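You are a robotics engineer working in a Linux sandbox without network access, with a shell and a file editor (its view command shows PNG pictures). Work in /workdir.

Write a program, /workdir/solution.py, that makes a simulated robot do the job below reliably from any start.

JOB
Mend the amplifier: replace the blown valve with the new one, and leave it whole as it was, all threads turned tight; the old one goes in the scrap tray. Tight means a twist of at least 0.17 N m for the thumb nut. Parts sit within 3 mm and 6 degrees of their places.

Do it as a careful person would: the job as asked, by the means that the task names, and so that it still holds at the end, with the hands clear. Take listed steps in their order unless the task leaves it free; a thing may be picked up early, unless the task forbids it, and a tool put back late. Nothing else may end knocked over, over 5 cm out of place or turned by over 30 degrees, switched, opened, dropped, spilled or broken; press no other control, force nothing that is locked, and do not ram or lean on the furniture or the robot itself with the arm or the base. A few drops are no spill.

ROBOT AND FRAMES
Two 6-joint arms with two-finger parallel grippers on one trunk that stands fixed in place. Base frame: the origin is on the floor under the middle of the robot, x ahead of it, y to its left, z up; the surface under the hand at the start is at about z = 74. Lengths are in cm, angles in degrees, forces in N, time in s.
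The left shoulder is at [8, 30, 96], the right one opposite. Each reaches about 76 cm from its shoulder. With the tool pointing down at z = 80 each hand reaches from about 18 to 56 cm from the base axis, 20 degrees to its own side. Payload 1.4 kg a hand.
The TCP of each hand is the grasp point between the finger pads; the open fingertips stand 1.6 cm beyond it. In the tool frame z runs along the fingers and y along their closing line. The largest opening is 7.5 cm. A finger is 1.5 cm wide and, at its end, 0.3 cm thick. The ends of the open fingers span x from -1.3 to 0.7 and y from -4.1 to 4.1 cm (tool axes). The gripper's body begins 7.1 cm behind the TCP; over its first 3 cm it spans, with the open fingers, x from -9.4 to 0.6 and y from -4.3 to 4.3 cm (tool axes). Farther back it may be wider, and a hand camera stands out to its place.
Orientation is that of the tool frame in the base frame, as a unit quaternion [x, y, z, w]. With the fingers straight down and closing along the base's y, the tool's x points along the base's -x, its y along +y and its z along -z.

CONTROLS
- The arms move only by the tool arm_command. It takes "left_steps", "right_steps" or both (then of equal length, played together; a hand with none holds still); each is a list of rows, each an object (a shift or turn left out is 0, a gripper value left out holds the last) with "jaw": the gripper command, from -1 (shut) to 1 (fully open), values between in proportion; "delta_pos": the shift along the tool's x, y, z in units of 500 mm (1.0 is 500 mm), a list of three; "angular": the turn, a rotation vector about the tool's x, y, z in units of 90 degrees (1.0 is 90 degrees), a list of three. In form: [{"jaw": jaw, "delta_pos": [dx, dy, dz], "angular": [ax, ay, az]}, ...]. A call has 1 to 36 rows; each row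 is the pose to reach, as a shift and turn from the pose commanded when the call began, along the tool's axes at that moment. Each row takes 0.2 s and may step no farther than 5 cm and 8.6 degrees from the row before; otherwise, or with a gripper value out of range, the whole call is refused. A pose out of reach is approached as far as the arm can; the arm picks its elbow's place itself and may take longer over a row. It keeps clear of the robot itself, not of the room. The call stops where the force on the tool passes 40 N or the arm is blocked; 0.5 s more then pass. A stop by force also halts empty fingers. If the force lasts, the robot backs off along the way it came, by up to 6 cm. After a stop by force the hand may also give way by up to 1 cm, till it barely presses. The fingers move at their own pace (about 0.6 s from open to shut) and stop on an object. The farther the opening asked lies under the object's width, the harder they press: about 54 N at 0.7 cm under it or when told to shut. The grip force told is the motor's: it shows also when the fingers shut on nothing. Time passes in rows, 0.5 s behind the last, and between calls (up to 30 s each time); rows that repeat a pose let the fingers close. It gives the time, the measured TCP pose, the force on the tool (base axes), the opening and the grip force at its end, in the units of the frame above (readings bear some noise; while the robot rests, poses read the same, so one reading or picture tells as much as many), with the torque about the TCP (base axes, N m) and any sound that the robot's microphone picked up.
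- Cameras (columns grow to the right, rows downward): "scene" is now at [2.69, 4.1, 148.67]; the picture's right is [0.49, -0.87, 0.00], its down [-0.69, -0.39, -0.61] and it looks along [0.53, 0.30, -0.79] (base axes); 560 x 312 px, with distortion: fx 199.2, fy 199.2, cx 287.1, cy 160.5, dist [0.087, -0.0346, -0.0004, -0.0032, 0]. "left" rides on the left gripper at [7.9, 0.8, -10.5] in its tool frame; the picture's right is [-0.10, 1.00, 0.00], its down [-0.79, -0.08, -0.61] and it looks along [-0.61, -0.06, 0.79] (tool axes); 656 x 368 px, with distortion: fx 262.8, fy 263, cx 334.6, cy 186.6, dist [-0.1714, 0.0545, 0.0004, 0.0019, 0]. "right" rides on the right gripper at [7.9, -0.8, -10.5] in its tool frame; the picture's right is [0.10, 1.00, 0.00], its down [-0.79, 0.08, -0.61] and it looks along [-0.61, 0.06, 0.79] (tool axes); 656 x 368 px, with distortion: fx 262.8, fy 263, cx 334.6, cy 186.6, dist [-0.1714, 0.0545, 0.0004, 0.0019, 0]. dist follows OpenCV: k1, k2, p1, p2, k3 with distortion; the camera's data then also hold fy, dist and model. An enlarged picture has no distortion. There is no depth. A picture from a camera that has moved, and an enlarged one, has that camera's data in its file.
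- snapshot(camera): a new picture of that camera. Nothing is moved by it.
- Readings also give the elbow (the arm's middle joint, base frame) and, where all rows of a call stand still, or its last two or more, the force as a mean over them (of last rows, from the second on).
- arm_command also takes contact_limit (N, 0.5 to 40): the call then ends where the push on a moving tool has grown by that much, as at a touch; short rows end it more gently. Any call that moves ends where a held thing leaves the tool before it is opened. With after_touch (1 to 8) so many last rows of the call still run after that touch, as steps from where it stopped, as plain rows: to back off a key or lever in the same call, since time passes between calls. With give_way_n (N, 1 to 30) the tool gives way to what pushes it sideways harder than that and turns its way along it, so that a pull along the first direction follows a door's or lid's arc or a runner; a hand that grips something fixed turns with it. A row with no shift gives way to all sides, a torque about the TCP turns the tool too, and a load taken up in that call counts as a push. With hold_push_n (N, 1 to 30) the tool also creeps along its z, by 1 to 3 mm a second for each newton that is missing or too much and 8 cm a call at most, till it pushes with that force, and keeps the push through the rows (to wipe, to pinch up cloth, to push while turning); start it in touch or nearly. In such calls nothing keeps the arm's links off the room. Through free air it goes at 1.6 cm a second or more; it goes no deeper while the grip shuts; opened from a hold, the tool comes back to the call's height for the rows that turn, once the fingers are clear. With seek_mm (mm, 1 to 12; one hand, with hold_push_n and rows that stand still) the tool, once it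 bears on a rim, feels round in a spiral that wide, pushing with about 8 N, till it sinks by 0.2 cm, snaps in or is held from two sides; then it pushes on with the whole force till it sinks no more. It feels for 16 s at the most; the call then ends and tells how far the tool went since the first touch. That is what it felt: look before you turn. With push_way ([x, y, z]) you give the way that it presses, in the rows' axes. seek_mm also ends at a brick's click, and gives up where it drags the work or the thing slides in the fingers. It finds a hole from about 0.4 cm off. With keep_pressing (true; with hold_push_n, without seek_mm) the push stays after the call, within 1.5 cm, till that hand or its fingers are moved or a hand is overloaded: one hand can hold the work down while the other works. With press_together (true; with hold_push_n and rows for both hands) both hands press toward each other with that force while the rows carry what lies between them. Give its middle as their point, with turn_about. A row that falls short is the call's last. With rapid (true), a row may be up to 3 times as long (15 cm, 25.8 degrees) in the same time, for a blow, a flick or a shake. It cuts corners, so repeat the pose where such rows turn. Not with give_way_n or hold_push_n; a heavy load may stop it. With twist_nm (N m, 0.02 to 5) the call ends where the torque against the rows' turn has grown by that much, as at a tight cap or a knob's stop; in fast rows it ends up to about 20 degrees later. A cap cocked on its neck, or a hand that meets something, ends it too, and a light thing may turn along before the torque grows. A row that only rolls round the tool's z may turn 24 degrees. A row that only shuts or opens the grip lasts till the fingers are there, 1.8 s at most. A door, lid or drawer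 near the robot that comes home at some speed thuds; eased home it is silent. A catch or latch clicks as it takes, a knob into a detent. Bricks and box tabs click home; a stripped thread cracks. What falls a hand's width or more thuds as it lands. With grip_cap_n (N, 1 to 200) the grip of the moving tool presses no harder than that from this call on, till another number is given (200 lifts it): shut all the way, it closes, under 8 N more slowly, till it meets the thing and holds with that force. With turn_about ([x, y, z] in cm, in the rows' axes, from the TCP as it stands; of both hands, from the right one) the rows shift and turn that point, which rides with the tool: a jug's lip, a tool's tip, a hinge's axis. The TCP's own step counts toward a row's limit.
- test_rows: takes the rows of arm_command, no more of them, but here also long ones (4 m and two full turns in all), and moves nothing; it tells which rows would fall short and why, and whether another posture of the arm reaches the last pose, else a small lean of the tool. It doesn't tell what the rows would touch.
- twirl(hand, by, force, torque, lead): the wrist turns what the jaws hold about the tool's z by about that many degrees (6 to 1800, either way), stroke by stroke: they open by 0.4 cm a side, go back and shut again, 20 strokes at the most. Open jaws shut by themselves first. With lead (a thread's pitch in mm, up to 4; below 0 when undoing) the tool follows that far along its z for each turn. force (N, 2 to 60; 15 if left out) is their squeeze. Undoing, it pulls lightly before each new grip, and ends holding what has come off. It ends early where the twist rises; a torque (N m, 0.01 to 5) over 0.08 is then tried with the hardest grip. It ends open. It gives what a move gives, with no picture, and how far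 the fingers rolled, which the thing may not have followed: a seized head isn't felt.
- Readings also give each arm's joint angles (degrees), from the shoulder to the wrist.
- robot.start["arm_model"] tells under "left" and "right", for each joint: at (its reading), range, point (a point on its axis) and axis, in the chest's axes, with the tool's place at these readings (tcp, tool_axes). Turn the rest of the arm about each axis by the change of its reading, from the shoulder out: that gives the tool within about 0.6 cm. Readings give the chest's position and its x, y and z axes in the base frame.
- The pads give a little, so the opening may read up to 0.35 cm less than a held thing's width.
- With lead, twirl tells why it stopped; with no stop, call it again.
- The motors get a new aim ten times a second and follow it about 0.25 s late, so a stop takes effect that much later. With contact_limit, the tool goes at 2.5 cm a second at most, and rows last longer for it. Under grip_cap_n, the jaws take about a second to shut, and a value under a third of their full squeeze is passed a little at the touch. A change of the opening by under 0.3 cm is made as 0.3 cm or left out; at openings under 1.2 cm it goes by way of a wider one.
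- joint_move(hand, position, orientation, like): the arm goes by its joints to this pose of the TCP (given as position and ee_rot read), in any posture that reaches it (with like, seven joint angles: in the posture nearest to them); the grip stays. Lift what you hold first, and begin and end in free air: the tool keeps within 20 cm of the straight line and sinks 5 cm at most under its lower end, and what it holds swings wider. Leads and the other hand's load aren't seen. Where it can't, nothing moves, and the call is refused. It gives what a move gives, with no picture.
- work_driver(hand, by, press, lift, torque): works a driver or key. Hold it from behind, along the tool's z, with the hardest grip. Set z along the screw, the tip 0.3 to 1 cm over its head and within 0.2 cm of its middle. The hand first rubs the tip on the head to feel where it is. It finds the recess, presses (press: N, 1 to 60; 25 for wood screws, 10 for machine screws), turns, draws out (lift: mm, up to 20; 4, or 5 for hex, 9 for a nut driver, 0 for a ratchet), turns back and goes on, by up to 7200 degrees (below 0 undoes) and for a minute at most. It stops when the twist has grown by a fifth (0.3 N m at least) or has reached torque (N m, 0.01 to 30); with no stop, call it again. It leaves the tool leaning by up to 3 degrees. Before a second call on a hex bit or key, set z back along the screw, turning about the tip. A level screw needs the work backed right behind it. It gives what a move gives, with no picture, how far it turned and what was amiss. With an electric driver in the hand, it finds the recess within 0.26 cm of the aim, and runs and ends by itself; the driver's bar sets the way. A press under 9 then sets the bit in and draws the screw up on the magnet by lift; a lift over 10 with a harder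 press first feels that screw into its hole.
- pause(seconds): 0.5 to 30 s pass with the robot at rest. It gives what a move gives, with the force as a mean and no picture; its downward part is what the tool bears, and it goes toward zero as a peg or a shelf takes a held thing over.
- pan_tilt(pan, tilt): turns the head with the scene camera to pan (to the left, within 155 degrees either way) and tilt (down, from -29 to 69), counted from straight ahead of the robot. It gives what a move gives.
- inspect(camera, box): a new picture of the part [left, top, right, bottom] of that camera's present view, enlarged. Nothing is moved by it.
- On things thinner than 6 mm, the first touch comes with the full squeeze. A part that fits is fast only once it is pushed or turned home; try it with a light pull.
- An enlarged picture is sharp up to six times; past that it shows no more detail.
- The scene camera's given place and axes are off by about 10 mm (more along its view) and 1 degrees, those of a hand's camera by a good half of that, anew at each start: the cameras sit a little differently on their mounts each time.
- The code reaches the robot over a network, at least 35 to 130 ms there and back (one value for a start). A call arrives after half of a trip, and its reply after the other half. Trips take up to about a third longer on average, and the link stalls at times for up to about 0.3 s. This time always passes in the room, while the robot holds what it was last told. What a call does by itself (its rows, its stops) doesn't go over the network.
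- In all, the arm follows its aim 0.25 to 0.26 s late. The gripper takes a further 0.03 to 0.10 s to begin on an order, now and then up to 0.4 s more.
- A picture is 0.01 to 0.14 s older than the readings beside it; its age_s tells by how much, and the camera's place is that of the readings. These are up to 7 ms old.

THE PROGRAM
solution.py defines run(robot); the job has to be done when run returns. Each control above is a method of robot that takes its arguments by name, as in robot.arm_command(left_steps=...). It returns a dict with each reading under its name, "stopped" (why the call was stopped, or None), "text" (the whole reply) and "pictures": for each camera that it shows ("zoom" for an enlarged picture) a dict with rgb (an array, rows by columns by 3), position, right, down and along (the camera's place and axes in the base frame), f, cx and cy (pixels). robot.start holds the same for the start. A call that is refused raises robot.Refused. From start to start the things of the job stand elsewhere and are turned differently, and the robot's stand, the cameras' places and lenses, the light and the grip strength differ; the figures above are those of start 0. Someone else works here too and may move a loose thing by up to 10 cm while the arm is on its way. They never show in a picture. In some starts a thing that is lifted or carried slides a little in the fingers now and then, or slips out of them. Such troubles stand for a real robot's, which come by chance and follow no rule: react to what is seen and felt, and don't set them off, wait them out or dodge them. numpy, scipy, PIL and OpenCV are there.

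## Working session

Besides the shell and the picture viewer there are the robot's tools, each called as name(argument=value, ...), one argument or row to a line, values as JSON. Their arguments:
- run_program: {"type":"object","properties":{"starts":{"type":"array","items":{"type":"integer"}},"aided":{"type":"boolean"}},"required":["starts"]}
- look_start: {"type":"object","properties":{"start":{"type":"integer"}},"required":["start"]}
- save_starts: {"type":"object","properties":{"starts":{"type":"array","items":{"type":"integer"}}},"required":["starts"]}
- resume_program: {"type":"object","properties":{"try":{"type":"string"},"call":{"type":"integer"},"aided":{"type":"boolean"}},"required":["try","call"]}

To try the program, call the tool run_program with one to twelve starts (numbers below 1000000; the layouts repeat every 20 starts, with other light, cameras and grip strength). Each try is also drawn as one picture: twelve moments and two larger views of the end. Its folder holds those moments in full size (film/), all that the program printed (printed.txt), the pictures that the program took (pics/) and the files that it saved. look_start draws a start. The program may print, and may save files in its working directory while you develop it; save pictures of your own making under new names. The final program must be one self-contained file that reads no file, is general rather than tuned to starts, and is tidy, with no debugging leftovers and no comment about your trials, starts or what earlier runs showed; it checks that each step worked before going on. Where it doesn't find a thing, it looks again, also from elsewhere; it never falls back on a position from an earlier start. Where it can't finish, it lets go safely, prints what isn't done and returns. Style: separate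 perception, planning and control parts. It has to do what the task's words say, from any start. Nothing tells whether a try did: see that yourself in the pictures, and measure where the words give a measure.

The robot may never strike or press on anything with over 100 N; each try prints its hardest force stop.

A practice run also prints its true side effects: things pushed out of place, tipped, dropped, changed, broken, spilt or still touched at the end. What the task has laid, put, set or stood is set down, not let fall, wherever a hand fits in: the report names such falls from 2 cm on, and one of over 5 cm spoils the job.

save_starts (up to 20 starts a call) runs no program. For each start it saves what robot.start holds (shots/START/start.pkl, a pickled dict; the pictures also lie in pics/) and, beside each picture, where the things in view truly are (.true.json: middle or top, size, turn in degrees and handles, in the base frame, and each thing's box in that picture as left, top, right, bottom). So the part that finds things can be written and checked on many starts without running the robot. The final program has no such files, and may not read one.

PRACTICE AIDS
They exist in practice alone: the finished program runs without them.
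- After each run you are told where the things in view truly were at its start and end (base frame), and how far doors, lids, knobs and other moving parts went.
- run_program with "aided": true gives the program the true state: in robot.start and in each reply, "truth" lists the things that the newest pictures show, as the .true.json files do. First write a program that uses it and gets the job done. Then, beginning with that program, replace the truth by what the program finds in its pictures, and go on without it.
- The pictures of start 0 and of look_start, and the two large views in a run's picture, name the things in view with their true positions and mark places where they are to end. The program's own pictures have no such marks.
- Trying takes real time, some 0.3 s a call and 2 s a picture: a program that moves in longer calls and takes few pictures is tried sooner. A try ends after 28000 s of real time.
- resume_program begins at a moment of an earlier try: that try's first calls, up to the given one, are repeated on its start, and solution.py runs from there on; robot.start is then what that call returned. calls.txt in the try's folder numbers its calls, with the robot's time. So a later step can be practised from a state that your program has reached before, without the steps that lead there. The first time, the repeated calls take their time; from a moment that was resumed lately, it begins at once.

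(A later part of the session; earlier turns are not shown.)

```bash
cd /workdir; cut -c1-200 runs/015*/printed.txt | head -n 34
```

```text
t 619.2 F [ 1.8 -0.5  1.4] T [-0.16  0.04  0.1 ] w 2.30 g 31.9 [-0.36 -0.54  0.3  -0.05  0.38 -0.35] [([90.5, 91.8], 61.0, 0)]
15 t 625.5 F [ 3.7 -2.8 -0.3] T [ 0.03 -0.07  0.08] w 2.38 g 13.3 [-0.16  0.11  0.18  0.02  0.29 -0.35] [([90.5, 91.8], -150.0, 0)]
15 t 631.7 F [-8.7  1.4  0.3] T [-0.15 -0.09  0.09] w 2.42 g 12.9 [-0.16 -0.21  0.47 -0.15  0.69 -0.35] [([90.4, 91.7], 0.0, 0)]
15 t 637.9 F [-3.2  1.7  0.8] T [-0.01 -0.06  0.1 ] w 2.46 g 10.9 [-0.26 -0.33  0.56 -0.42  0.69 -0.35] [([90.4, 91.7], 151.0, 0)]
15 t 644.1 F [ 4.3 -1.   2.4] T [-0.05 -0.03  0.1 ] w 2.42 g 9.1 [-0.26 -0.25  0.56 -0.4   0.49 -0.75] [([90.3, 91.6], -57.0, 0)]
15 t 650.5 F [-9.9  1.5 -0.2] T [ 0.02 -0.29  0.09] w 2.34 g 14.6 [-0.16 -0.07  0.25 -0.07  0.69 -0.25] [([90.3, 91.6], 95.0, 0)]
15 t 657.3 F [-7.   0.9  0.1] T [-0.07 -0.19  0.09] w 2.34 g 14.4 [-0.36 -0.08  0.34 -0.05  0.59 -0.55] [([90.2, 91.5], -117.0, 0)]
15 t 663.6 F [-9.5  2.2  0.2] T [-0.18 -0.11  0.1 ] w 2.38 g 12.3 [-0.46 -0.1   0.64 -0.32  0.59 -0.55] [([90.1, 91.4], 31.0, 0)]
15 t 670.0 F [-0.3  0.2 -0.1] T [-0.06  0.    0.1 ] w 2.42 g 11.4 [-0.26 -0.12  0.43 -0.2   0.69 -0.45] [([90.1, 91.4], -179.0, 0)]
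15 t 676.5 F [ 6.  -0.3  1.6] T [-0.15  0.03  0.14] w 2.42 g 11.5 [-0.46 -0.04  0.13  0.02  0.59 -0.55] [([90.0, 91.3], -26.0, 0)]
15 t 682.7 F [-6.4  3.1 -0.5] T [-0.08 -0.03  0.15] w 2.42 g 13.0 [-0.46 -0.56  0.82 -0.45 -0.01 -1.05] [([90.0, 91.3], -131.0, 0)]
   [12] stopped: stopped in row 24 (left hand): the held thing left the tool; the commanded pose is now the measured one
15 t 689.6 F [ 1.7 -1.   0.5] T [-0.1  -0.05  0.01] w 0.00 g 0.5 [ 0.01 -0.04 -0.05  0.01 -0.06  0.05] [([90.0, 91.3], -137.0, 0)]
STATE p at call 12
cap 10 t 697.4 F [-1.3  1.2 -0.5] T [-0.14 -0.08  0.  ] w 2.42 g 10.1 [-0.04 -0.11  0.   -0.6   0.75  0.31] [([90.0, 91.3], -136.0, 0)]
   -2 t 698.6 F [ 1.  -1.   1.1] T [0.05 0.04 0.11] w 2.42 g 10.4 [-0.06 -0.07 -0.06 -0.56  1.16 -0.65] [([90.0, 91.3], -137.0, 0)]
   -4 t 699.8 F [ 1.  -0.5  1.9] T [0.   0.08 0.16] w 2.42 g 11.4 [-0.18 -0.04 -0.11 -0.53  1.27 -1.01] [([90.0, 91.3], -137.0, 0)]
   -7 t 701.0 F [ 1.6 -0.8  1.4] T [0.08 0.1  0.11] w 2.42 g 12.0 [-0.21  0.1  -0.27 -0.49  1.24 -0.94] [([90.0, 91.3], -137.0, 0)]
   -12 t 702.1 F [ 1.2 -0.9  0.5] T [ 0.05 -0.03  0.12] w 2.42 g 12.2 [-0.16  0.04 -0.13 -0.75  1.05 -0.42] [([90.0, 91.3], -137.0, 0)]
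   -25 t 703.5 F [-0.2 -1.   0. ] T [0.01 0.   0.06] w 2.38 g 8.9 [-0.2  -0.13  0.08 -1.2   0.93 -0.52] [([90.0, 91.3], -137.0, 0)]
cap 15 t 707.1 F [-5.5  1.1  0.2] T [-0.03 -0.14  0.03] w 2.38 g 11.5 [ 0.06 -0.11  0.1  -0.6   0.55  0.61] [([90.0, 91.3], -136.0, 0)]
   -2 t 708.3 F [ 0.8 -0.3  0.3] T [0.04 0.11 0.12] w 2.42 g 11.8 [-0.06 -0.07  0.04 -0.56  0.96 -0.65] [([90.0, 91.3], -136.0, 0)]
   -4 t 709.4 F [ 1.3 -1.4  0.5] T [0.04 0.1  0.17] w 2.42 g 12.2 [-0.08 -0.14 -0.01 -0.53  0.97 -0.91] [([90.0, 91.3], -137.0, 0)]
   -7 t 710.6 F [ 0.1 -1.3  1.3] T [0.05 0.09 0.17] w 2.42 g 12.9 [-0.01 -0.1   0.03 -0.59  0.94 -0.84] [([90.0, 91.3], -137.0, 0)]
   -12 t 711.8 F [-1.6 -0.3  0.8] T [-0.03 -0.07  0.14] w 2.42 g 13.2 [-0.16  0.04 -0.03 -0.65  1.15 -1.02] [([90.0, 91.3], -137.0, 0)]
   -25 t 713.2 F [-1.1 -0.7 -0.8] T [ 0.03 -0.06  0.05] w 2.38 g 10.0 [-0.2  -0.03 -0.02 -0.9   0.73 -0.22] [([90.0, 91.3], -137.0, 0)]
cap 20 t 717.1 F [ 5.4 -0.3  0.6] T [-0.08  0.15 -0.08] w 2.38 g 16.1 [-0.24 -0.01 -0.2  -0.3   0.75  0.31] [([90.0, 91.3], -137.0, 0)]
   -2 t 718.3 F [0.1 0.  1.3] T [0.04 0.05 0.23] w 2.38 g 16.2 [-0.06 -0.17  0.04 -0.46  1.16 -1.15] [([90.0, 91.3], -137.0, 0)]
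   -4 t 719.5 F [ 1.9 -0.7  0.9] T [0.09 0.1  0.2 ] w 2.38 g 16.9 [-0.08 -0.14 -0.01 -0.53  1.17 -1.11] [([90.0, 91.3], -137.0, 0)]
   -7 t 720.6 F [-0.1 -0.9  0.1] T [0.05 0.05 0.22] w 2.42 g 18.1 [-0.01 -0.1  -0.17 -0.49  1.04 -0.94] [([90.0, 91.3], -137.0, 0)]
   -12 t 721.8 F [ 1.8 -0.8  0.5] T [0.1  0.03 0.12] w 2.42 g 18.5 [-0.06 -0.06 -0.13 -0.55  0.95 -0.92] [([90.0, 91.3], -137.0, 0)]
   -25 t 723.7 F [ 3.1 -0.8  0.5] T [0.03 0.07 0.02] w 2.34 g 16.7 [-0.1  -0.13 -0.02 -0.9   0.53 -0.02] [([90.0, 91.3], -137.0, 0)]
cap 30 t 727.4 F [ 0.1 -0.2  0.8] T [-0.1   0.01  0.01] w 2.34 g 26.1 [-0.04 -0.01  0.   -0.4   0.45  0.31] [([90.0, 91.3], -137.0, 0)]
   -2 t 728.6 F [-0.2 -0.6  0.1] T [-0.03  0.07  0.17] w 2.38 g 25.9 [-0.06  0.03 -0.06 -0.26  0.86 -1.35] [([90.0, 91.3], -137.0, 0)]
```

```bash
cd /workdir; ls; ls dev; wc -l dev/*.py; cat dev/mk.sh dev/mkr.sh; cat dev/p0_geometry.py dev/p1_arm.py
```

```text
dev
kin0.py
mont.py
pics
runs
shots
solution.py
start0
tab.py
D1.pkl
DF.pkl
_state.py
bundle.py
dbg.py
e1.py
e10.py
e2.py
e3.py
e4.py
e5.py
e6.py
e7.py
e8.py
e9.py
ex.py
hooks.py
ld.py
lib0.py
m1.py
m2.py
m3.py
mk.sh
mkr.sh
p0_geometry.py
p1_arm.py
p2_fit.py
p3_models.py
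p4_calib.py
p5_control.py
poses5.pkl
rect.py
t1.py
t2.py
t3.py
t4.py
t5.py
t6.py
t7.py
t8.py
t9.py
     1 dev/_state.py
    50 dev/bundle.py
    25 dev/dbg.py
    19 dev/e1.py
    19 dev/e10.py
    26 dev/e2.py
    20 dev/e3.py
    13 dev/e4.py
    17 dev/e5.py
    21 dev/e6.py
    43 dev/e7.py
    24 dev/e8.py
    45 dev/e9.py
    95 dev/ex.py
    44 dev/hooks.py
     7 dev/ld.py
    68 dev/lib0.py
    30 dev/m1.py
    18 dev/m2.py
    29 dev/m3.py
   115 dev/p0_geometry.py
    61 dev/p1_arm.py
   367 dev/p2_fit.py
    79 dev/p3_models.py
   108 dev/p4_calib.py
   158 dev/p5_control.py
    18 dev/rect.py
    11 dev/t1.py
    10 dev/t2.py
    15 dev/t3.py
    36 dev/t4.py
    17 dev/t5.py
    25 dev/t6.py
    15 dev/t7.py
    15 dev/t8.py
    19 dev/t9.py
  1683 total
#!/bin/bash
cd /workdir/dev; cat p0_geometry.py p1_arm.py p2_fit.py p3_models.py p4_calib.py p5_control.py hooks.py ex.py "$@" > ../solution.py; python3 -c "exec(open('../solution.py').read())"; date
#!/bin/bash
# mkr.sh statefile exp.py
cd /workdir/dev; (echo "STATE='$(cat $1)'") > _state.py; shift; ./mk.sh _state.py "$@"
import itertools

import cv2
import numpy as np
from scipy import ndimage
from scipy.spatial import ConvexHull
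from scipy.spatial.transform import Rotation

# =============================================================================
# Geometry. Lengths are in cm, angles in degrees unless a name says otherwise.
# A pose is a 4 x 4 matrix; a twist is [shift, rotation vector in radians].
# =============================================================================

UP = np.array([0.0, 0.0, 1.0])


def unit(v):
    v = np.asarray(v, float)
    return v / np.maximum(np.linalg.norm(v, axis=-1, keepdims=True), 1e-12)


def wrap(angle, period=360.0):
    return (angle + period / 2) % period - period / 2


def bearing(v):
    return np.degrees(np.arctan2(v[1], v[0]))


def angle_between(a, b):
    return np.degrees(np.arccos(np.clip(unit(a) @ unit(b), -1, 1)))


def shift(x, y=None, z=None):
    pose = np.eye(4)
    pose[:3, 3] = x if y is None else (x, y, z)
    return pose


def turn(rotation_vector):
    pose = np.eye(4)
    pose[:3, :3] = cv2.Rodrigues(np.asarray(rotation_vector, float))[0]
    return pose


def turn_x(angle):
    return turn([np.radians(angle), 0, 0])


def turn_y(angle):
    return turn([0, np.radians(angle), 0])


def turn_z(angle):
    return turn([0, 0, np.radians(angle)])


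def inverse(pose):
    result = np.eye(4)
    result[:3, :3] = pose[:3, :3].T
    result[:3, 3] = -pose[:3, :3].T @ pose[:3, 3]
    return result


def apply(pose, points):
    return np.asarray(points, float) @ pose[:3, :3].T + pose[:3, 3]


def rotation_of(pose):
    return Rotation.from_matrix(pose[:3, :3]).as_rotvec()


def to_twist(pose):
    return np.r_[pose[:3, 3], rotation_of(pose)]


def from_twist(twist):
    return shift(twist[:3]) @ turn(twist[3:])


def frame(origin, z_axis, x_hint):
    """The pose with this origin and z axis whose x axis is nearest to x_hint."""
    z = unit(z_axis)
    y = unit(np.cross(z, x_hint))
    pose = shift(origin)
    pose[:3, :3] = np.column_stack([np.cross(y, z), y, z])
    return pose


def level(pose, height=None):
    """The pose set upright, optionally at a given height."""
    x, y, z = pose[:3, 3]
    return shift(x, y, z if height is None else height) @ turn_z(bearing(pose[:3, 0]))


def gap(a, b):
    """Distance and angle between two poses."""
    twist = to_twist(inverse(a) @ b)
    return np.linalg.norm(twist[:3]), np.degrees(np.linalg.norm(twist[3:]))


def adjoint(pose):
    """Matrix that carries small twists out of the frame `pose`."""
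    rotation = pose[:3, :3]
    result = np.zeros((6, 6))
    result[:3, :3] = result[3:, 3:] = rotation
    result[:3, 3:] = np.cross(pose[:3, 3], rotation.T).T
    return result


def spread(pose, shifts, turns):
    """Base-frame covariance of random shifts along and turns about a frame's axes."""
    sigma = np.r_[np.broadcast_to(shifts, 3), np.radians(np.broadcast_to(turns, 3))]
    root = adjoint(pose) * np.maximum(sigma, 1e-5)
    return root @ root.T


# =============================================================================
# Arm kinematics. Joints: base yaw, shoulder, elbow, wrist pitch, wrist yaw, roll.
# =============================================================================

HANDS = ("left", "right")
SIDE = {"left": 1, "right": -1}
UPPER_ARM, FOREARM, WRIST_LINK, HAND_LENGTH, CRANK = 26.4, (6.0, 24.5), 7.4, 16.63, 4.4
JOINT_RANGE = np.array([[-148, 173], [-88, 118], [2, 175], [-88, 88], [-88, 88], [-118, 118]], float)


def arm_base(hand):
    return np.array([6.0, 30.0 * SIDE[hand], 96.0])


def arm_frames(hand, joints):
    """The frames behind the six joints, then the tool's."""
    links = (shift(arm_base(hand)) @ turn_z(joints[0]),
             shift(2, 0, 0) @ turn_y(joints[1]),
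             shift(0, 0, UPPER_ARM) @ turn_y(joints[2]),
             shift(-FOREARM[0], 0, FOREARM[1]) @ turn_y(joints[3]),
             shift(0, 0, WRIST_LINK) @ turn_x(-joints[4]),
             turn_z(joints[5]),
             shift(CRANK, 0, HAND_LENGTH))
    return list(itertools.accumulate(links, np.matmul))


def joint_twists(hand, joints):
    """Base-frame twist of the hand per radian of each joint, as columns."""
    axes = ((2, 1), (1, 1), (1, 1), (1, 1), (0, -1), (2, 1))
    return np.column_stack([sign * adjoint(f)[:, 3 + axis]
                            for f, (axis, sign) in zip(arm_frames(hand, joints), axes)])


def solve_arm(hand, tool):
    """Joint angles for a tool pose, and the stretch that the arm has left (cm)."""
    wrist = apply(tool, (-CRANK, 0, -HAND_LENGTH)) - arm_base(hand)
    yaw = bearing(wrist)
    local = turn_z(-yaw) @ tool
    pitch = wrap(np.degrees(np.arctan2(local[0, 2], local[2, 2])) - 120) + 120
    swing = np.degrees(np.arcsin(np.clip(local[1, 2], -1, 1)))
    roll = bearing((turn_x(swing) @ turn_y(-pitch) @ local)[:3, 0])
    out = np.hypot(*wrist[:2]) - 2 - WRIST_LINK * np.sin(np.radians(pitch))
    up = wrist[2] - WRIST_LINK * np.cos(np.radians(pitch))
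    a, b, span = UPPER_ARM, np.hypot(*FOREARM), np.hypot(out, up)
    bend = np.arccos(np.clip((span ** 2 - a * a - b * b) / (2 * a * b), -1, 1))
    shoulder = np.degrees(np.arctan2(out, up) - np.arctan2(b * np.sin(bend), a + b * np.cos(bend)))
    elbow = np.degrees(bend + np.arctan2(*FOREARM))
    return np.array([yaw, shoulder, elbow, pitch - shoulder - elbow, swing, roll]), a + b - span


def reach_margin(hand, tool):
    """Degrees to the nearest joint limit; a nearly stretched arm counts as near a limit."""
    joints, stretch = solve_arm(hand, tool)
    return min((joints - JOINT_RANGE[:, 0]).min(), (JOINT_RANGE[:, 1] - joints).min(), 8 * stretch)


def tool_pose(point, heading, tilt=0.0, lean=0.0):
    """The tool at `point`: fingers down, then tilted toward `heading` and leaned about it."""
    return shift(point) @ turn_z(heading) @ turn_x(lean) @ turn_y(180 - tilt)
```

```bash
cd /workdir; cat dev/p2_fit.py dev/p3_models.py
```

```text
# =============================================================================
# Perception: solids, pictures, and fitting the first to the second
# =============================================================================

COLOURS = {
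    "black": (32, 31, 30), "slate": (55, 54, 54), "cream": (190, 175, 135),
    "brass": (165, 115, 30), "brown": (80, 45, 30), "red": (95, 20, 15),
    "steel": (135, 128, 118), "china": (175, 168, 155), "wood": (195, 145, 85),
    "blue": (35, 75, 135), "glass": (85, 80, 72), "table": (130, 128, 125),
    "knurl": (62, 42, 16), "groove": (58, 50, 42),
}


def warmth(rgb):
    """Red against blue, from -1 to 1."""
    return (rgb[..., 0] - rgb[..., 2]) / (rgb[..., 0] + rgb[..., 2] + 12)


class Hull:
    """A convex solid. `weight` is the trust in its edges; at 0 it only hides things."""

    def __init__(self, corners, colour, weight=1.0, bevel=0.0, creases=True):
        self.colour, self.weight, self.bevel, self.creases = colour, weight, bevel, creases
        self.corners = np.array(corners, float)
        hull = ConvexHull(self.corners)
        planes, self.edges = list(hull.equations), []
        for face, neighbours in enumerate(hull.neighbors):
            for other in neighbours[neighbours > face]:
                n1, n2 = hull.equations[face, :3], hull.equations[other, :3]
                if n1 @ n2 < 0.999999:
                    ends = np.intersect1d(hull.simplices[face], hull.simplices[other])
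                    self.edges.append((*self.corners[ends], n1, n2))
                    core = self.corners[ends[0]] - bevel * (n1 + n2)
                    for normal in unit([n1 + n2, 5 * n1 + 2 * n2, 2 * n1 + 5 * n2]) if bevel else ():
                        planes.append(np.r_[normal, -normal @ core - bevel])
        self.planes = np.unique(np.round(planes, 7), axis=0)

    def outline(self, eye, step):
        """Points and tangents on the edges that face the eye, and which are creases."""
        found = []
        for a, b, n1, n2 in self.edges:
            facing = int(n1 @ (eye - a) > 0) + int(n2 @ (eye - a) > 0)
            length = np.linalg.norm(b - a)
            if facing == 0 or (facing == 2 and not self.creases) or length < 0.5 * step:
                continue
            count = max(1, int(length / step))
            tangent = (b - a) / length
            places = self.bevel + (length - 2 * self.bevel) * (np.arange(count) + 0.5) / count
            points = a + np.outer(places, tangent)
            if self.bevel:
                out = n1 + n2 if facing == 2 else np.cross(tangent, eye - a)
                points = points + self.bevel * (unit(out * (out @ (n1 + n2))) - n1 - n2)
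            found.append((points, np.tile(tangent, (count, 1)), np.full(count, facing == 2)))
        return found

    def hit(self, eye, rays):
        """Distance along each ray to the solid, or infinity."""
        height = self.planes[:, :3] @ eye + self.planes[:, 3]
        slope = rays @ self.planes[:, :3].T
        distance = -height / np.where(np.abs(slope) < 1e-9, 1e-9, slope)
        enter = np.where(slope < 0, distance, -np.inf).max(1)
        leave = np.where(slope >= 0, distance, np.inf).min(1)
        return np.where((enter < leave) & (enter > 0), enter, np.inf)


class Cylinder:
    """A round solid along z."""

    def __init__(self, x, y, radius, z0, z1, colour, weight=1.0):
        self.centre, self.radius, self.z0, self.z1 = np.array([x, y], float), radius, z0, z1
        self.colour, self.weight = colour, weight
        self.corners = np.array([[x + radius * np.cos(a), y + radius * np.sin(a), z]
                                 for a in np.arange(12) * np.pi / 6 for z in (z0, z1)])

    def outline(self, eye, step):
        found = []
        away = eye[:2] - self.centre
        count = max(10, int(2 * np.pi * self.radius / step))
        angles = np.arange(count) * 2 * np.pi / count
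        out = np.column_stack([np.cos(angles), np.sin(angles)])
        near = out @ away > self.radius
        for z, face_seen in ((self.z0, eye[2] < self.z0), (self.z1, eye[2] > self.z1)):
            keep = near | face_seen
            if self.z1 - self.z0 < 0.02 and not face_seen:
                continue
            points = np.column_stack([self.centre + self.radius * out, np.full(count, z)])
            tangents = np.column_stack([-out[:, 1], out[:, 0], np.zeros(count)])
            crease = near & face_seen & (self.z1 - self.z0 >= 0.02)
            found.append((points[keep], tangents[keep], crease[keep]))
        count = int((self.z1 - self.z0) / step + 0.5)
        if count and np.linalg.norm(away) > self.radius:
            heights = self.z0 + (self.z1 - self.z0) * (np.arange(count) + 0.5) / count
            for side in (-1, 1):
                a = np.arctan2(away[1], away[0]) + side * np.arccos(self.radius / np.linalg.norm(away))
                foot = self.centre + self.radius * np.array([np.cos(a), np.sin(a)])
                found.append((np.column_stack([np.tile(foot, (count, 1)), heights]),
                              np.tile(UP, (count, 1)), np.zeros(count, bool)))
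        return found

    def hit(self, eye, rays):
        away = eye[:2] - self.centre
        a = np.maximum((rays[:, :2] ** 2).sum(1), 1e-12)
        b = rays[:, :2] @ away
        square = b * b - a * (away @ away - self.radius ** 2)
        root = np.sqrt(np.maximum(square, 0))
        rise = np.where(np.abs(rays[:, 2]) < 1e-9, 1e-9, rays[:, 2])
        t0, t1 = (self.z0 - eye[2]) / rise, (self.z1 - eye[2]) / rise
        enter = np.maximum((-b - root) / a, np.minimum(t0, t1))
        leave = np.minimum((-b + root) / a, np.maximum(t0, t1))
        return np.where((square > 0) & (enter < leave) & (enter > 0), enter, np.inf)


def box(xs, ys, zs, colour, weight=1.0, bevel=0.0, creases=True):
    return Hull(list(itertools.product(xs, ys, zs)), colour, weight, bevel, creases)


def disc(x, y, radius, z, colour, weight=1.0):
    """A round mark or the mouth of a hole in a face at height z."""
    return Cylinder(x, y, radius, z - 0.005, z + 0.005, colour, weight)


def camera_pose(picture):
    """The camera's pose as the robot reports it: x right, y down, z along."""
    return frame(picture["position"], picture["along"], picture["right"])


class View:
    """A picture without distortion and the pose that its camera is believed to have."""

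    def __init__(self, picture, pose=None):
        self.rgb = np.asarray(picture["rgb"], np.float32)
        self.f = float(picture["f"])
        self.centre = np.array([picture["cx"], picture["cy"]], float) - 0.5
        self.size = np.array(self.rgb.shape[1::-1])
        self.reported = camera_pose(picture)
        self.pose = self.reported if pose is None else pose
        self._blurred = {}

    def blurred(self, sigma):
        if sigma not in self._blurred:
            self._blurred[sigma] = cv2.GaussianBlur(self.rgb, (0, 0), sigma)
        return self._blurred[sigma]

    def project(self, points):
        """Pixels and depths of base-frame points."""
        local = apply(inverse(self.pose), points)
        depth = local[..., 2]
        return self.centre + self.f * local[..., :2] / np.maximum(depth, 0.1)[..., None], depth

    def rays(self, pixels):
        """Base-frame directions through pixels, each of depth 1."""
        flat = (np.asarray(pixels, float) - self.centre) / self.f
        return np.concatenate([flat, np.ones_like(flat[..., :1])], -1) @ self.pose[:3, :3].T

    def on_plane(self, pixels, height):
        """Where the rays through pixels meet a level plane."""
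        rays, eye = self.rays(pixels), self.pose[:3, 3]
        return eye + rays * ((height - eye[2]) / np.minimum(rays[..., 2:], -1e-3))

    def contains(self, pixels, margin=0):
        return ((pixels >= margin) & (pixels <= self.size - 1 - margin)).all(-1)

    def colours(self, pixels, sigma=0.7):
        """Colours at a two-dimensional array of pixels."""
        pixels = pixels.astype(np.float32)
        return cv2.remap(self.blurred(sigma), pixels[..., 0], pixels[..., 1], cv2.INTER_LINEAR,
                         borderMode=cv2.BORDER_REPLICATE)

    def cast(self, pixels, bodies):
        """Depth and colour name of what the (pose, solids) pairs show at pixels."""
        rays = self.rays(pixels)
        depth, names = np.full(len(rays), np.inf), np.full(len(rays), "table", dtype=object)
        for pose, solids in bodies:
            eye, local = apply(inverse(pose), self.pose[:3, 3]), rays @ pose[:3, :3]
            for solid in solids:
                distance = solid.hit(eye, local)
                nearer = distance < depth
                depth[nearer], names[nearer] = distance[nearer], solid.colour
        return depth, names


class Edges:
    """The edges that a body should show in a view, and those found near them."""

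    PEAKS = 4

    def __init__(self, view, pose, solids, others, spacing):
        self.view = view
        eye = apply(inverse(pose), view.pose[:3, 3])
        points, tangents, weights = [np.zeros((0, 3))], [np.zeros((0, 3))], [np.zeros(0)]
        owners, creases = [], [np.zeros(0, bool)]
        for solid in solids:
            step = spacing * np.linalg.norm(solid.corners.mean(0) - eye) / view.f
            for p, t, crease in solid.outline(eye, step) if solid.weight else ():
                points.append(p)
                tangents.append(t)
                creases.append(crease)
                weights.append(solid.weight * np.where(crease, 0.4, 1.0))
                owners += [solid] * len(p)
        points, tangents, weights, creases = map(np.concatenate, (points, tangents, weights, creases))
        pixels, depth = view.project(apply(pose, points))
        along = view.project(apply(pose, points + 0.01 * tangents))[0] - pixels
        normals = unit(along[:, ::-1] * [1, -1])
        keep = np.flatnonzero((depth > 2) & view.contains(pixels, 3))
        bodies = [(pose, solids)] + list(others)
        sides = [view.cast(pixels[keep] + s * 1.3 * normals[keep], bodies) for s in (-1, 1)]
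        (depth0, names0), (depth1, names1) = sides
        slack = 0.15 + 5 * depth[keep] / view.f
        seen = view.cast(pixels[keep], bodies)[0] > depth[keep] - 0.04 - 0.15 * slack
        own = np.array([owners[i].colour for i in keep], dtype=object)
        seen &= ((names0 == own) | (depth0 > depth[keep] - slack))
        seen &= ((names1 == own) | (depth1 > depth[keep] - slack))
        seen &= (names0 == own) | (names1 == own)
        flush = np.maximum(depth0, depth1) < depth[keep] + slack
        seen &= (names0 != names1) | creases[keep] | ~flush
        keep = keep[seen]
        before, after = (np.array([COLOURS[n] for n in names[seen]], float).reshape(-1, 3)
                         for names in (names0, names1))
        self.points, self.pixels, self.normals = points[keep], pixels[keep], normals[keep]
        self.owners = [owners[i] for i in keep]
        self.own_side = np.where((names1 == own)[seen], 1, -1)
        self.own_warmth = warmth(np.where(self.own_side[:, None] > 0, after, before))
        self.signed = np.abs(np.log(after / before)).max(1, initial=0) > 0.8
        self.contrast = unit(after - before)
        self.weights = weights[keep] * np.where((after == before).all(1) & ~creases[keep], 0.5, 1.0)
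        to_camera = inverse(view.pose) @ pose
        local = apply(to_camera, self.points)
        pull = np.column_stack([self.normals, -(self.normals * local[:, :2]).sum(1) / local[:, 2]])
        pull = view.f * pull / local[:, 2:] @ to_camera[:3, :3]
        self.jacobian = np.hstack([pull, np.cross(self.points, pull)])

    def search(self, reach, step):
        """Find the likeliest colour steps within `reach` pixels across each edge."""
        count = int(np.ceil(reach / step)) + 2
        offsets = np.arange(-count, count + 1) * step
        lines = self.pixels[:, None] + offsets[None, :, None] * self.normals[:, None]
        along = (self.normals[:, ::-1] * [1, -1])[:, None]
        sigma = round(0.6 * step, 1)
        colours = sum(self.view.colours(lines + k * step * along, sigma) for k in (-2, -1, 0, 1, 2)) / 5
        slope = colours[:, 2:] - colours[:, :-2]
        strength = np.where(self.signed[:, None], np.einsum("nkc,nc->nk", slope, self.contrast),
                            np.linalg.norm(slope, axis=2))
        strength = strength * self.view.contains(lines[:, 1:-1], 1)
        left, middle, right = strength[:, :-2], strength[:, 1:-1], strength[:, 2:]
        relative = np.maximum(middle, 0) / (colours[:, 2:-2].mean(2) + 30)
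        quality = np.where((middle > left) & (middle >= right), relative ** 2 / (relative ** 2 + 0.04), 0)
        tint = warmth(np.where(self.own_side[:, None, None] > 0, colours[:, 4:], colours[:, :-4]))
        quality *= 0.25 + 0.75 * np.exp(-0.5 * ((tint - self.own_warmth[:, None] - 0.03) / 0.22) ** 4)
        fine = 0.5 * (left - right) / np.minimum(left - 2 * middle + right, -1e-6)
        best = np.argsort(-quality, axis=1)[:, :self.PEAKS]
        places = offsets[2:-2] + step * np.clip(fine, -0.5, 0.5)
        self.places = np.take_along_axis(places, best, 1)
        self.quality = np.take_along_axis(quality, best, 1)


class Fit:
    """A body's fitted pose, its base-frame covariance, and how well pictures bear it out."""

    def __init__(self, pose, covariance=None, support=0.0, amount=0.0, score=-np.inf):
        self.pose, self.covariance = pose, covariance
        self.support, self.amount, self.score = support, amount, score


class EdgeMatch:
    """The linearised problem of laying predicted edges on found ones."""

    FLOOR = 0.12
    SHARED = 0.15

    def __init__(self, edges, scales, prior, offset):
        self.jacobian = np.vstack([e.jacobian / s for e, s in zip(edges, scales)])
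        self.places = np.vstack([e.places / s for e, s in zip(edges, scales)])
        self.quality = np.vstack([e.quality for e in edges])
        self.weights = np.concatenate([e.weights for e in edges])
        self.prior, self.stiffness, self.offset = prior, np.linalg.inv(prior), offset

    def match(self, twist, sigma):
        miss = self.places - (self.jacobian @ twist)[:, None]
        return self.quality * np.exp(-0.5 * (miss / sigma) ** 2)

    def score(self, twist):
        total = twist + self.offset
        seen = self.weights @ np.log((self.FLOOR + self.match(twist, 1.0).max(1)) / (self.FLOOR + 0.2))
        return self.SHARED * seen - 0.5 * total @ self.stiffness @ total

    def refine(self, twist, sigmas):
        for sigma in sigmas:
            match = self.match(twist, sigma) ** 1.5
            share = match / (self.FLOOR + match.sum(1, keepdims=True))
            weighted = self.jacobian.T * (self.SHARED * self.weights / min(sigma, 0.6) ** 2)
            self.information = (weighted * share.sum(1)) @ self.jacobian
            twist = np.linalg.solve(self.information + self.stiffness,
                                    weighted @ (share * self.places).sum(1) - self.stiffness @ self.offset)
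        return twist

    def result(self, pose, twist):
        amount = self.weights @ (self.match(twist, 1.2).max(1) > 0.15)
        posterior = adjoint(pose) @ np.linalg.inv(self.information + self.stiffness) @ adjoint(pose).T
        return Fit(pose, posterior, amount / self.weights.sum(), amount, self.score(twist))

    def distinct(self, twists, count):
        chosen = []
        for twist in twists:
            if all(np.abs(self.jacobian @ (twist - other)).mean() > 1.2 for other in chosen):
                chosen.append(twist)
            if len(chosen) == count:
                break
        return chosen

    def candidates(self, count=3000):
        """A few different twists that score well, the best first."""
        random = np.random.default_rng(0)
        draws = random.standard_normal((count, 6)) @ np.linalg.cholesky(self.prior).T - self.offset
        draws[0] = 0
        grid = np.arange(-40, 41)
        near = self.quality[:, :, None] * np.exp(-0.5 * ((self.places[:, :, None] - grid) / 2.0) ** 2)
        table = (np.log(self.FLOOR + near.max(1)) * self.weights[:, None]).astype(np.float32)
        moves = (draws @ self.jacobian.T).astype(np.float32)
        scores = table[np.arange(len(table)), np.clip(np.rint(moves), -40, 40).astype(int) + 40].sum(1)
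        guesses = self.distinct(draws[np.argsort(-scores)[:400]], 14)
        refined = [self.refine(guess, (3, 2.5, 2, 2, 1.5, 1.2, 1)) for guess in guesses]
        return self.distinct(sorted(refined, key=self.score, reverse=True), 4)


def fit_body(views, pose, solids, covariance, others=(), spacing=6, enough=0.85):
    """Move a body from `pose`, within a base-frame covariance, onto its edges in the views."""
    prior = adjoint(inverse(pose)) @ covariance @ adjoint(inverse(pose)).T + 1e-10 * np.eye(6)

    def pose_problem(current, limit):
        edges = [Edges(view, current, solids, others, spacing * (1 if limit < 10 else 1.4)) for view in views]
        edges = [e for e in edges if len(e.points) >= 6]
        if not edges:
            return None, 0
        reaches = [3 * np.sqrt(np.percentile(((e.jacobian @ prior) * e.jacobian).sum(1), 80)) + 3
                   for e in edges]
        reaches = [max(4.0, min(r, limit * r / max(reaches))) for r in reaches]
        scales = [max(1.0, r / 24) for r in reaches]
        for e, reach, scale in zip(edges, reaches, scales):
            e.search(reach, scale)
        return EdgeMatch(edges, scales, prior, to_twist(inverse(pose) @ current)), max(reaches)

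    def settle(current, reach):
        for _ in range(7):
            problem, reach = pose_problem(current, reach / 2.2)
            if problem is None:
                return Fit(pose)
            if reach > 4:
                schedules = ((5, 4, 3, 2.5, 2, 1.5, 1.2, 1, 1), (2, 1.5, 1.2, 1, 1), (1, 1, 1))
            else:
                schedules = ((1.5, 1.2, 1, 0.8, 0.8, 0.8),)
            twist = max((problem.refine(np.zeros(6), s) for s in schedules), key=problem.score)
            current = current @ from_twist(twist)
            if reach <= 4 and np.abs(problem.jacobian @ twist).mean() < 0.3:
                break
        return problem.result(current, twist)

    best = Fit(pose)
    first, first_reach = pose_problem(pose, np.inf)
    for guess in first.candidates() if first else ():
        fit = settle(pose @ from_twist(guess), first_reach)
        if fit.score > best.score:
            best = fit
        if best.support >= enough:
            break
    return best


# =============================================================================
# Perception: shapes of the parts. The amplifier's frame stands on the table under
# the middle socket, x along the row of valves, y toward the back.
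# =============================================================================

TABLE = 74.0
DECK, SOCKET_TOP = 5.4, 6.85
STUD_X, STUD_TOP = 6.8, 17.3
NUT_RADIUS, NUT_HEIGHT = 1.23, 1.3
CAGE_HEIGHT, HANDLE_HEIGHT = 10.6, 2.0
SHIELD_RADIUS, SHIELD_HEIGHT = 2.05, 8.8
BAR_HEIGHT = 0.8

CHASSIS = [
    box((-12, 12), (-4.02, 11.57), (0.56, DECK), "cream", 1, 0.3),
    box((-10.18, -3.02), (6.4, 9.16), (DECK, 11), "slate"),
    box((3.82, 9.8), (6.4, 9.16), (DECK, 11), "slate"),
    box((-9.45, -3.75), (4.8, 10.6), (6.1, 10.18), "slate", 0.6, 0.5),
    box((4.6, 9.12), (4.8, 10.6), (6.1, 10.18), "slate", 0.6, 0.5),
    Cylinder(0.3, 7.77, 1.37, DECK, 10.6, "steel", 0.5),
    Cylinder(0, 0, 1.63, DECK, SOCKET_TOP, "china", 0.5),
    disc(0, 0, 1.05, SOCKET_TOP, "groove"),
    disc(0, 0, 0.7, SOCKET_TOP + 0.01, "china"),
] + [solid for side in (-1, 1) for solid in (
    Cylinder(side * STUD_X, 0, 0.295, DECK, STUD_TOP - 0.1, "steel"),
    Cylinder(side * 4.2, 0, 1.1, DECK, 6.7, "china", 0.3),
    Cylinder(side * 4.2, 0, 0.9, 6.7, 11.1, "glass", 0))]


def cage_solids():
    x, y, half = 8.23, 2.68, 0.14
    solids = [box((-8.5, 8.5), (-2.8, 2.8), (10.33, CAGE_HEIGHT), "slate"),
              box((-2.39, 2.39), (-0.7, 0.7), (10.3, CAGE_HEIGHT + HANDLE_HEIGHT), "brown", 1, 0.15)]

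    def strip(x0, x1, y0, y1, heights, weight):
        solids.append(box((x0 - half, x1 + half), (y0 - half, y1 + half), heights, "black", weight, creases=False))

    for side in (-1, 1):
        for place in np.linspace(-x, x, 8):
            strip(place, place, side * y, side * y, (0.6, 9.6), 0.4)
        for place in (-1.0, 1.0):
            strip(side * x, side * x, place, place, (0.6, 9.6), 0.4)
        for heights in ((0, 0.6), (9.6, 10.33)):
            strip(-x, x, side * y, side * y, heights, 0.7)
            strip(side * x, side * x, 2 * half - y, y - 2 * half, heights, 0.7)
    return solids


CAGE = cage_solids()
NUT = [Cylinder(0, 0, NUT_RADIUS, 0, NUT_HEIGHT - 0.01, "knurl", 0.3), disc(0, 0, NUT_RADIUS, NUT_HEIGHT, "brass", 2)]
SHIELD = [Cylinder(0, 0, SHIELD_RADIUS, 0, SHIELD_HEIGHT, "red"), disc(0, 0, 1.09, SHIELD_HEIGHT, "groove")]
BAR = [box((-7.59, 7.59), (-0.89, 0.89), (0, BAR_HEIGHT), "brown")] + [
    disc(x, 0, 0.4, BAR_HEIGHT, "groove") for x in (-STUD_X, STUD_X)]


def valve_solids(base_colour):
    return [Cylinder(0, 0, 0.98, 0.15, 1.35, "slate", 0.15),
            Cylinder(0, 0, 1.6, 1.35, 2.83, base_colour, 1.5),
            Cylinder(0, 0, 1.4, 2.83, 6.7, "glass", 0.6),
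            Cylinder(0, 0, 1.1, 6.7, 7.8, "glass", 0)]


CAMERA_MOUNT = {hand: frame((7.92, 0.76 * side, -10.5), (-0.6087, -0.0597 * side, 0.7912), (-0.0975 * side, 0.9952, 0))
                for hand, side in SIDE.items()}


def finger_solids(opening):
    """The gripper in its tool frame. Each section is (front x, back x, z, pad, thickness)."""
    solids = [box((-9.4, 0.7), (-opening / 2 - 3.3, opening / 2 + 3.3), (-10, -4.99), "black", 0)]
    for side in (-1, 1):
        def corners(*points):
            return [(x, side * (opening / 2 - 0.04 + y), z) for x, y, z in points]
        tip = corners((0.72, 0, 1.37), (-0.48, 0, 1.55), (0.72, 0.216, 1.37), (-0.48, 0.216, 1.55))
        knee = corners((0.676, 0.068, -0.97), (-2.75, 0.068, -0.97), (0.676, 0.645, -0.97), (-2.75, 0.3, -0.97))
        root = corners((0.536, 0.433, -5), (-6.42, 0.433, -5), (0.536, 2.463, -5), (-6.42, 0.5, -5))
        solids += [Hull(tip + knee, "black", creases=False), Hull(knee + root, "black", creases=False)]
    return solids
```

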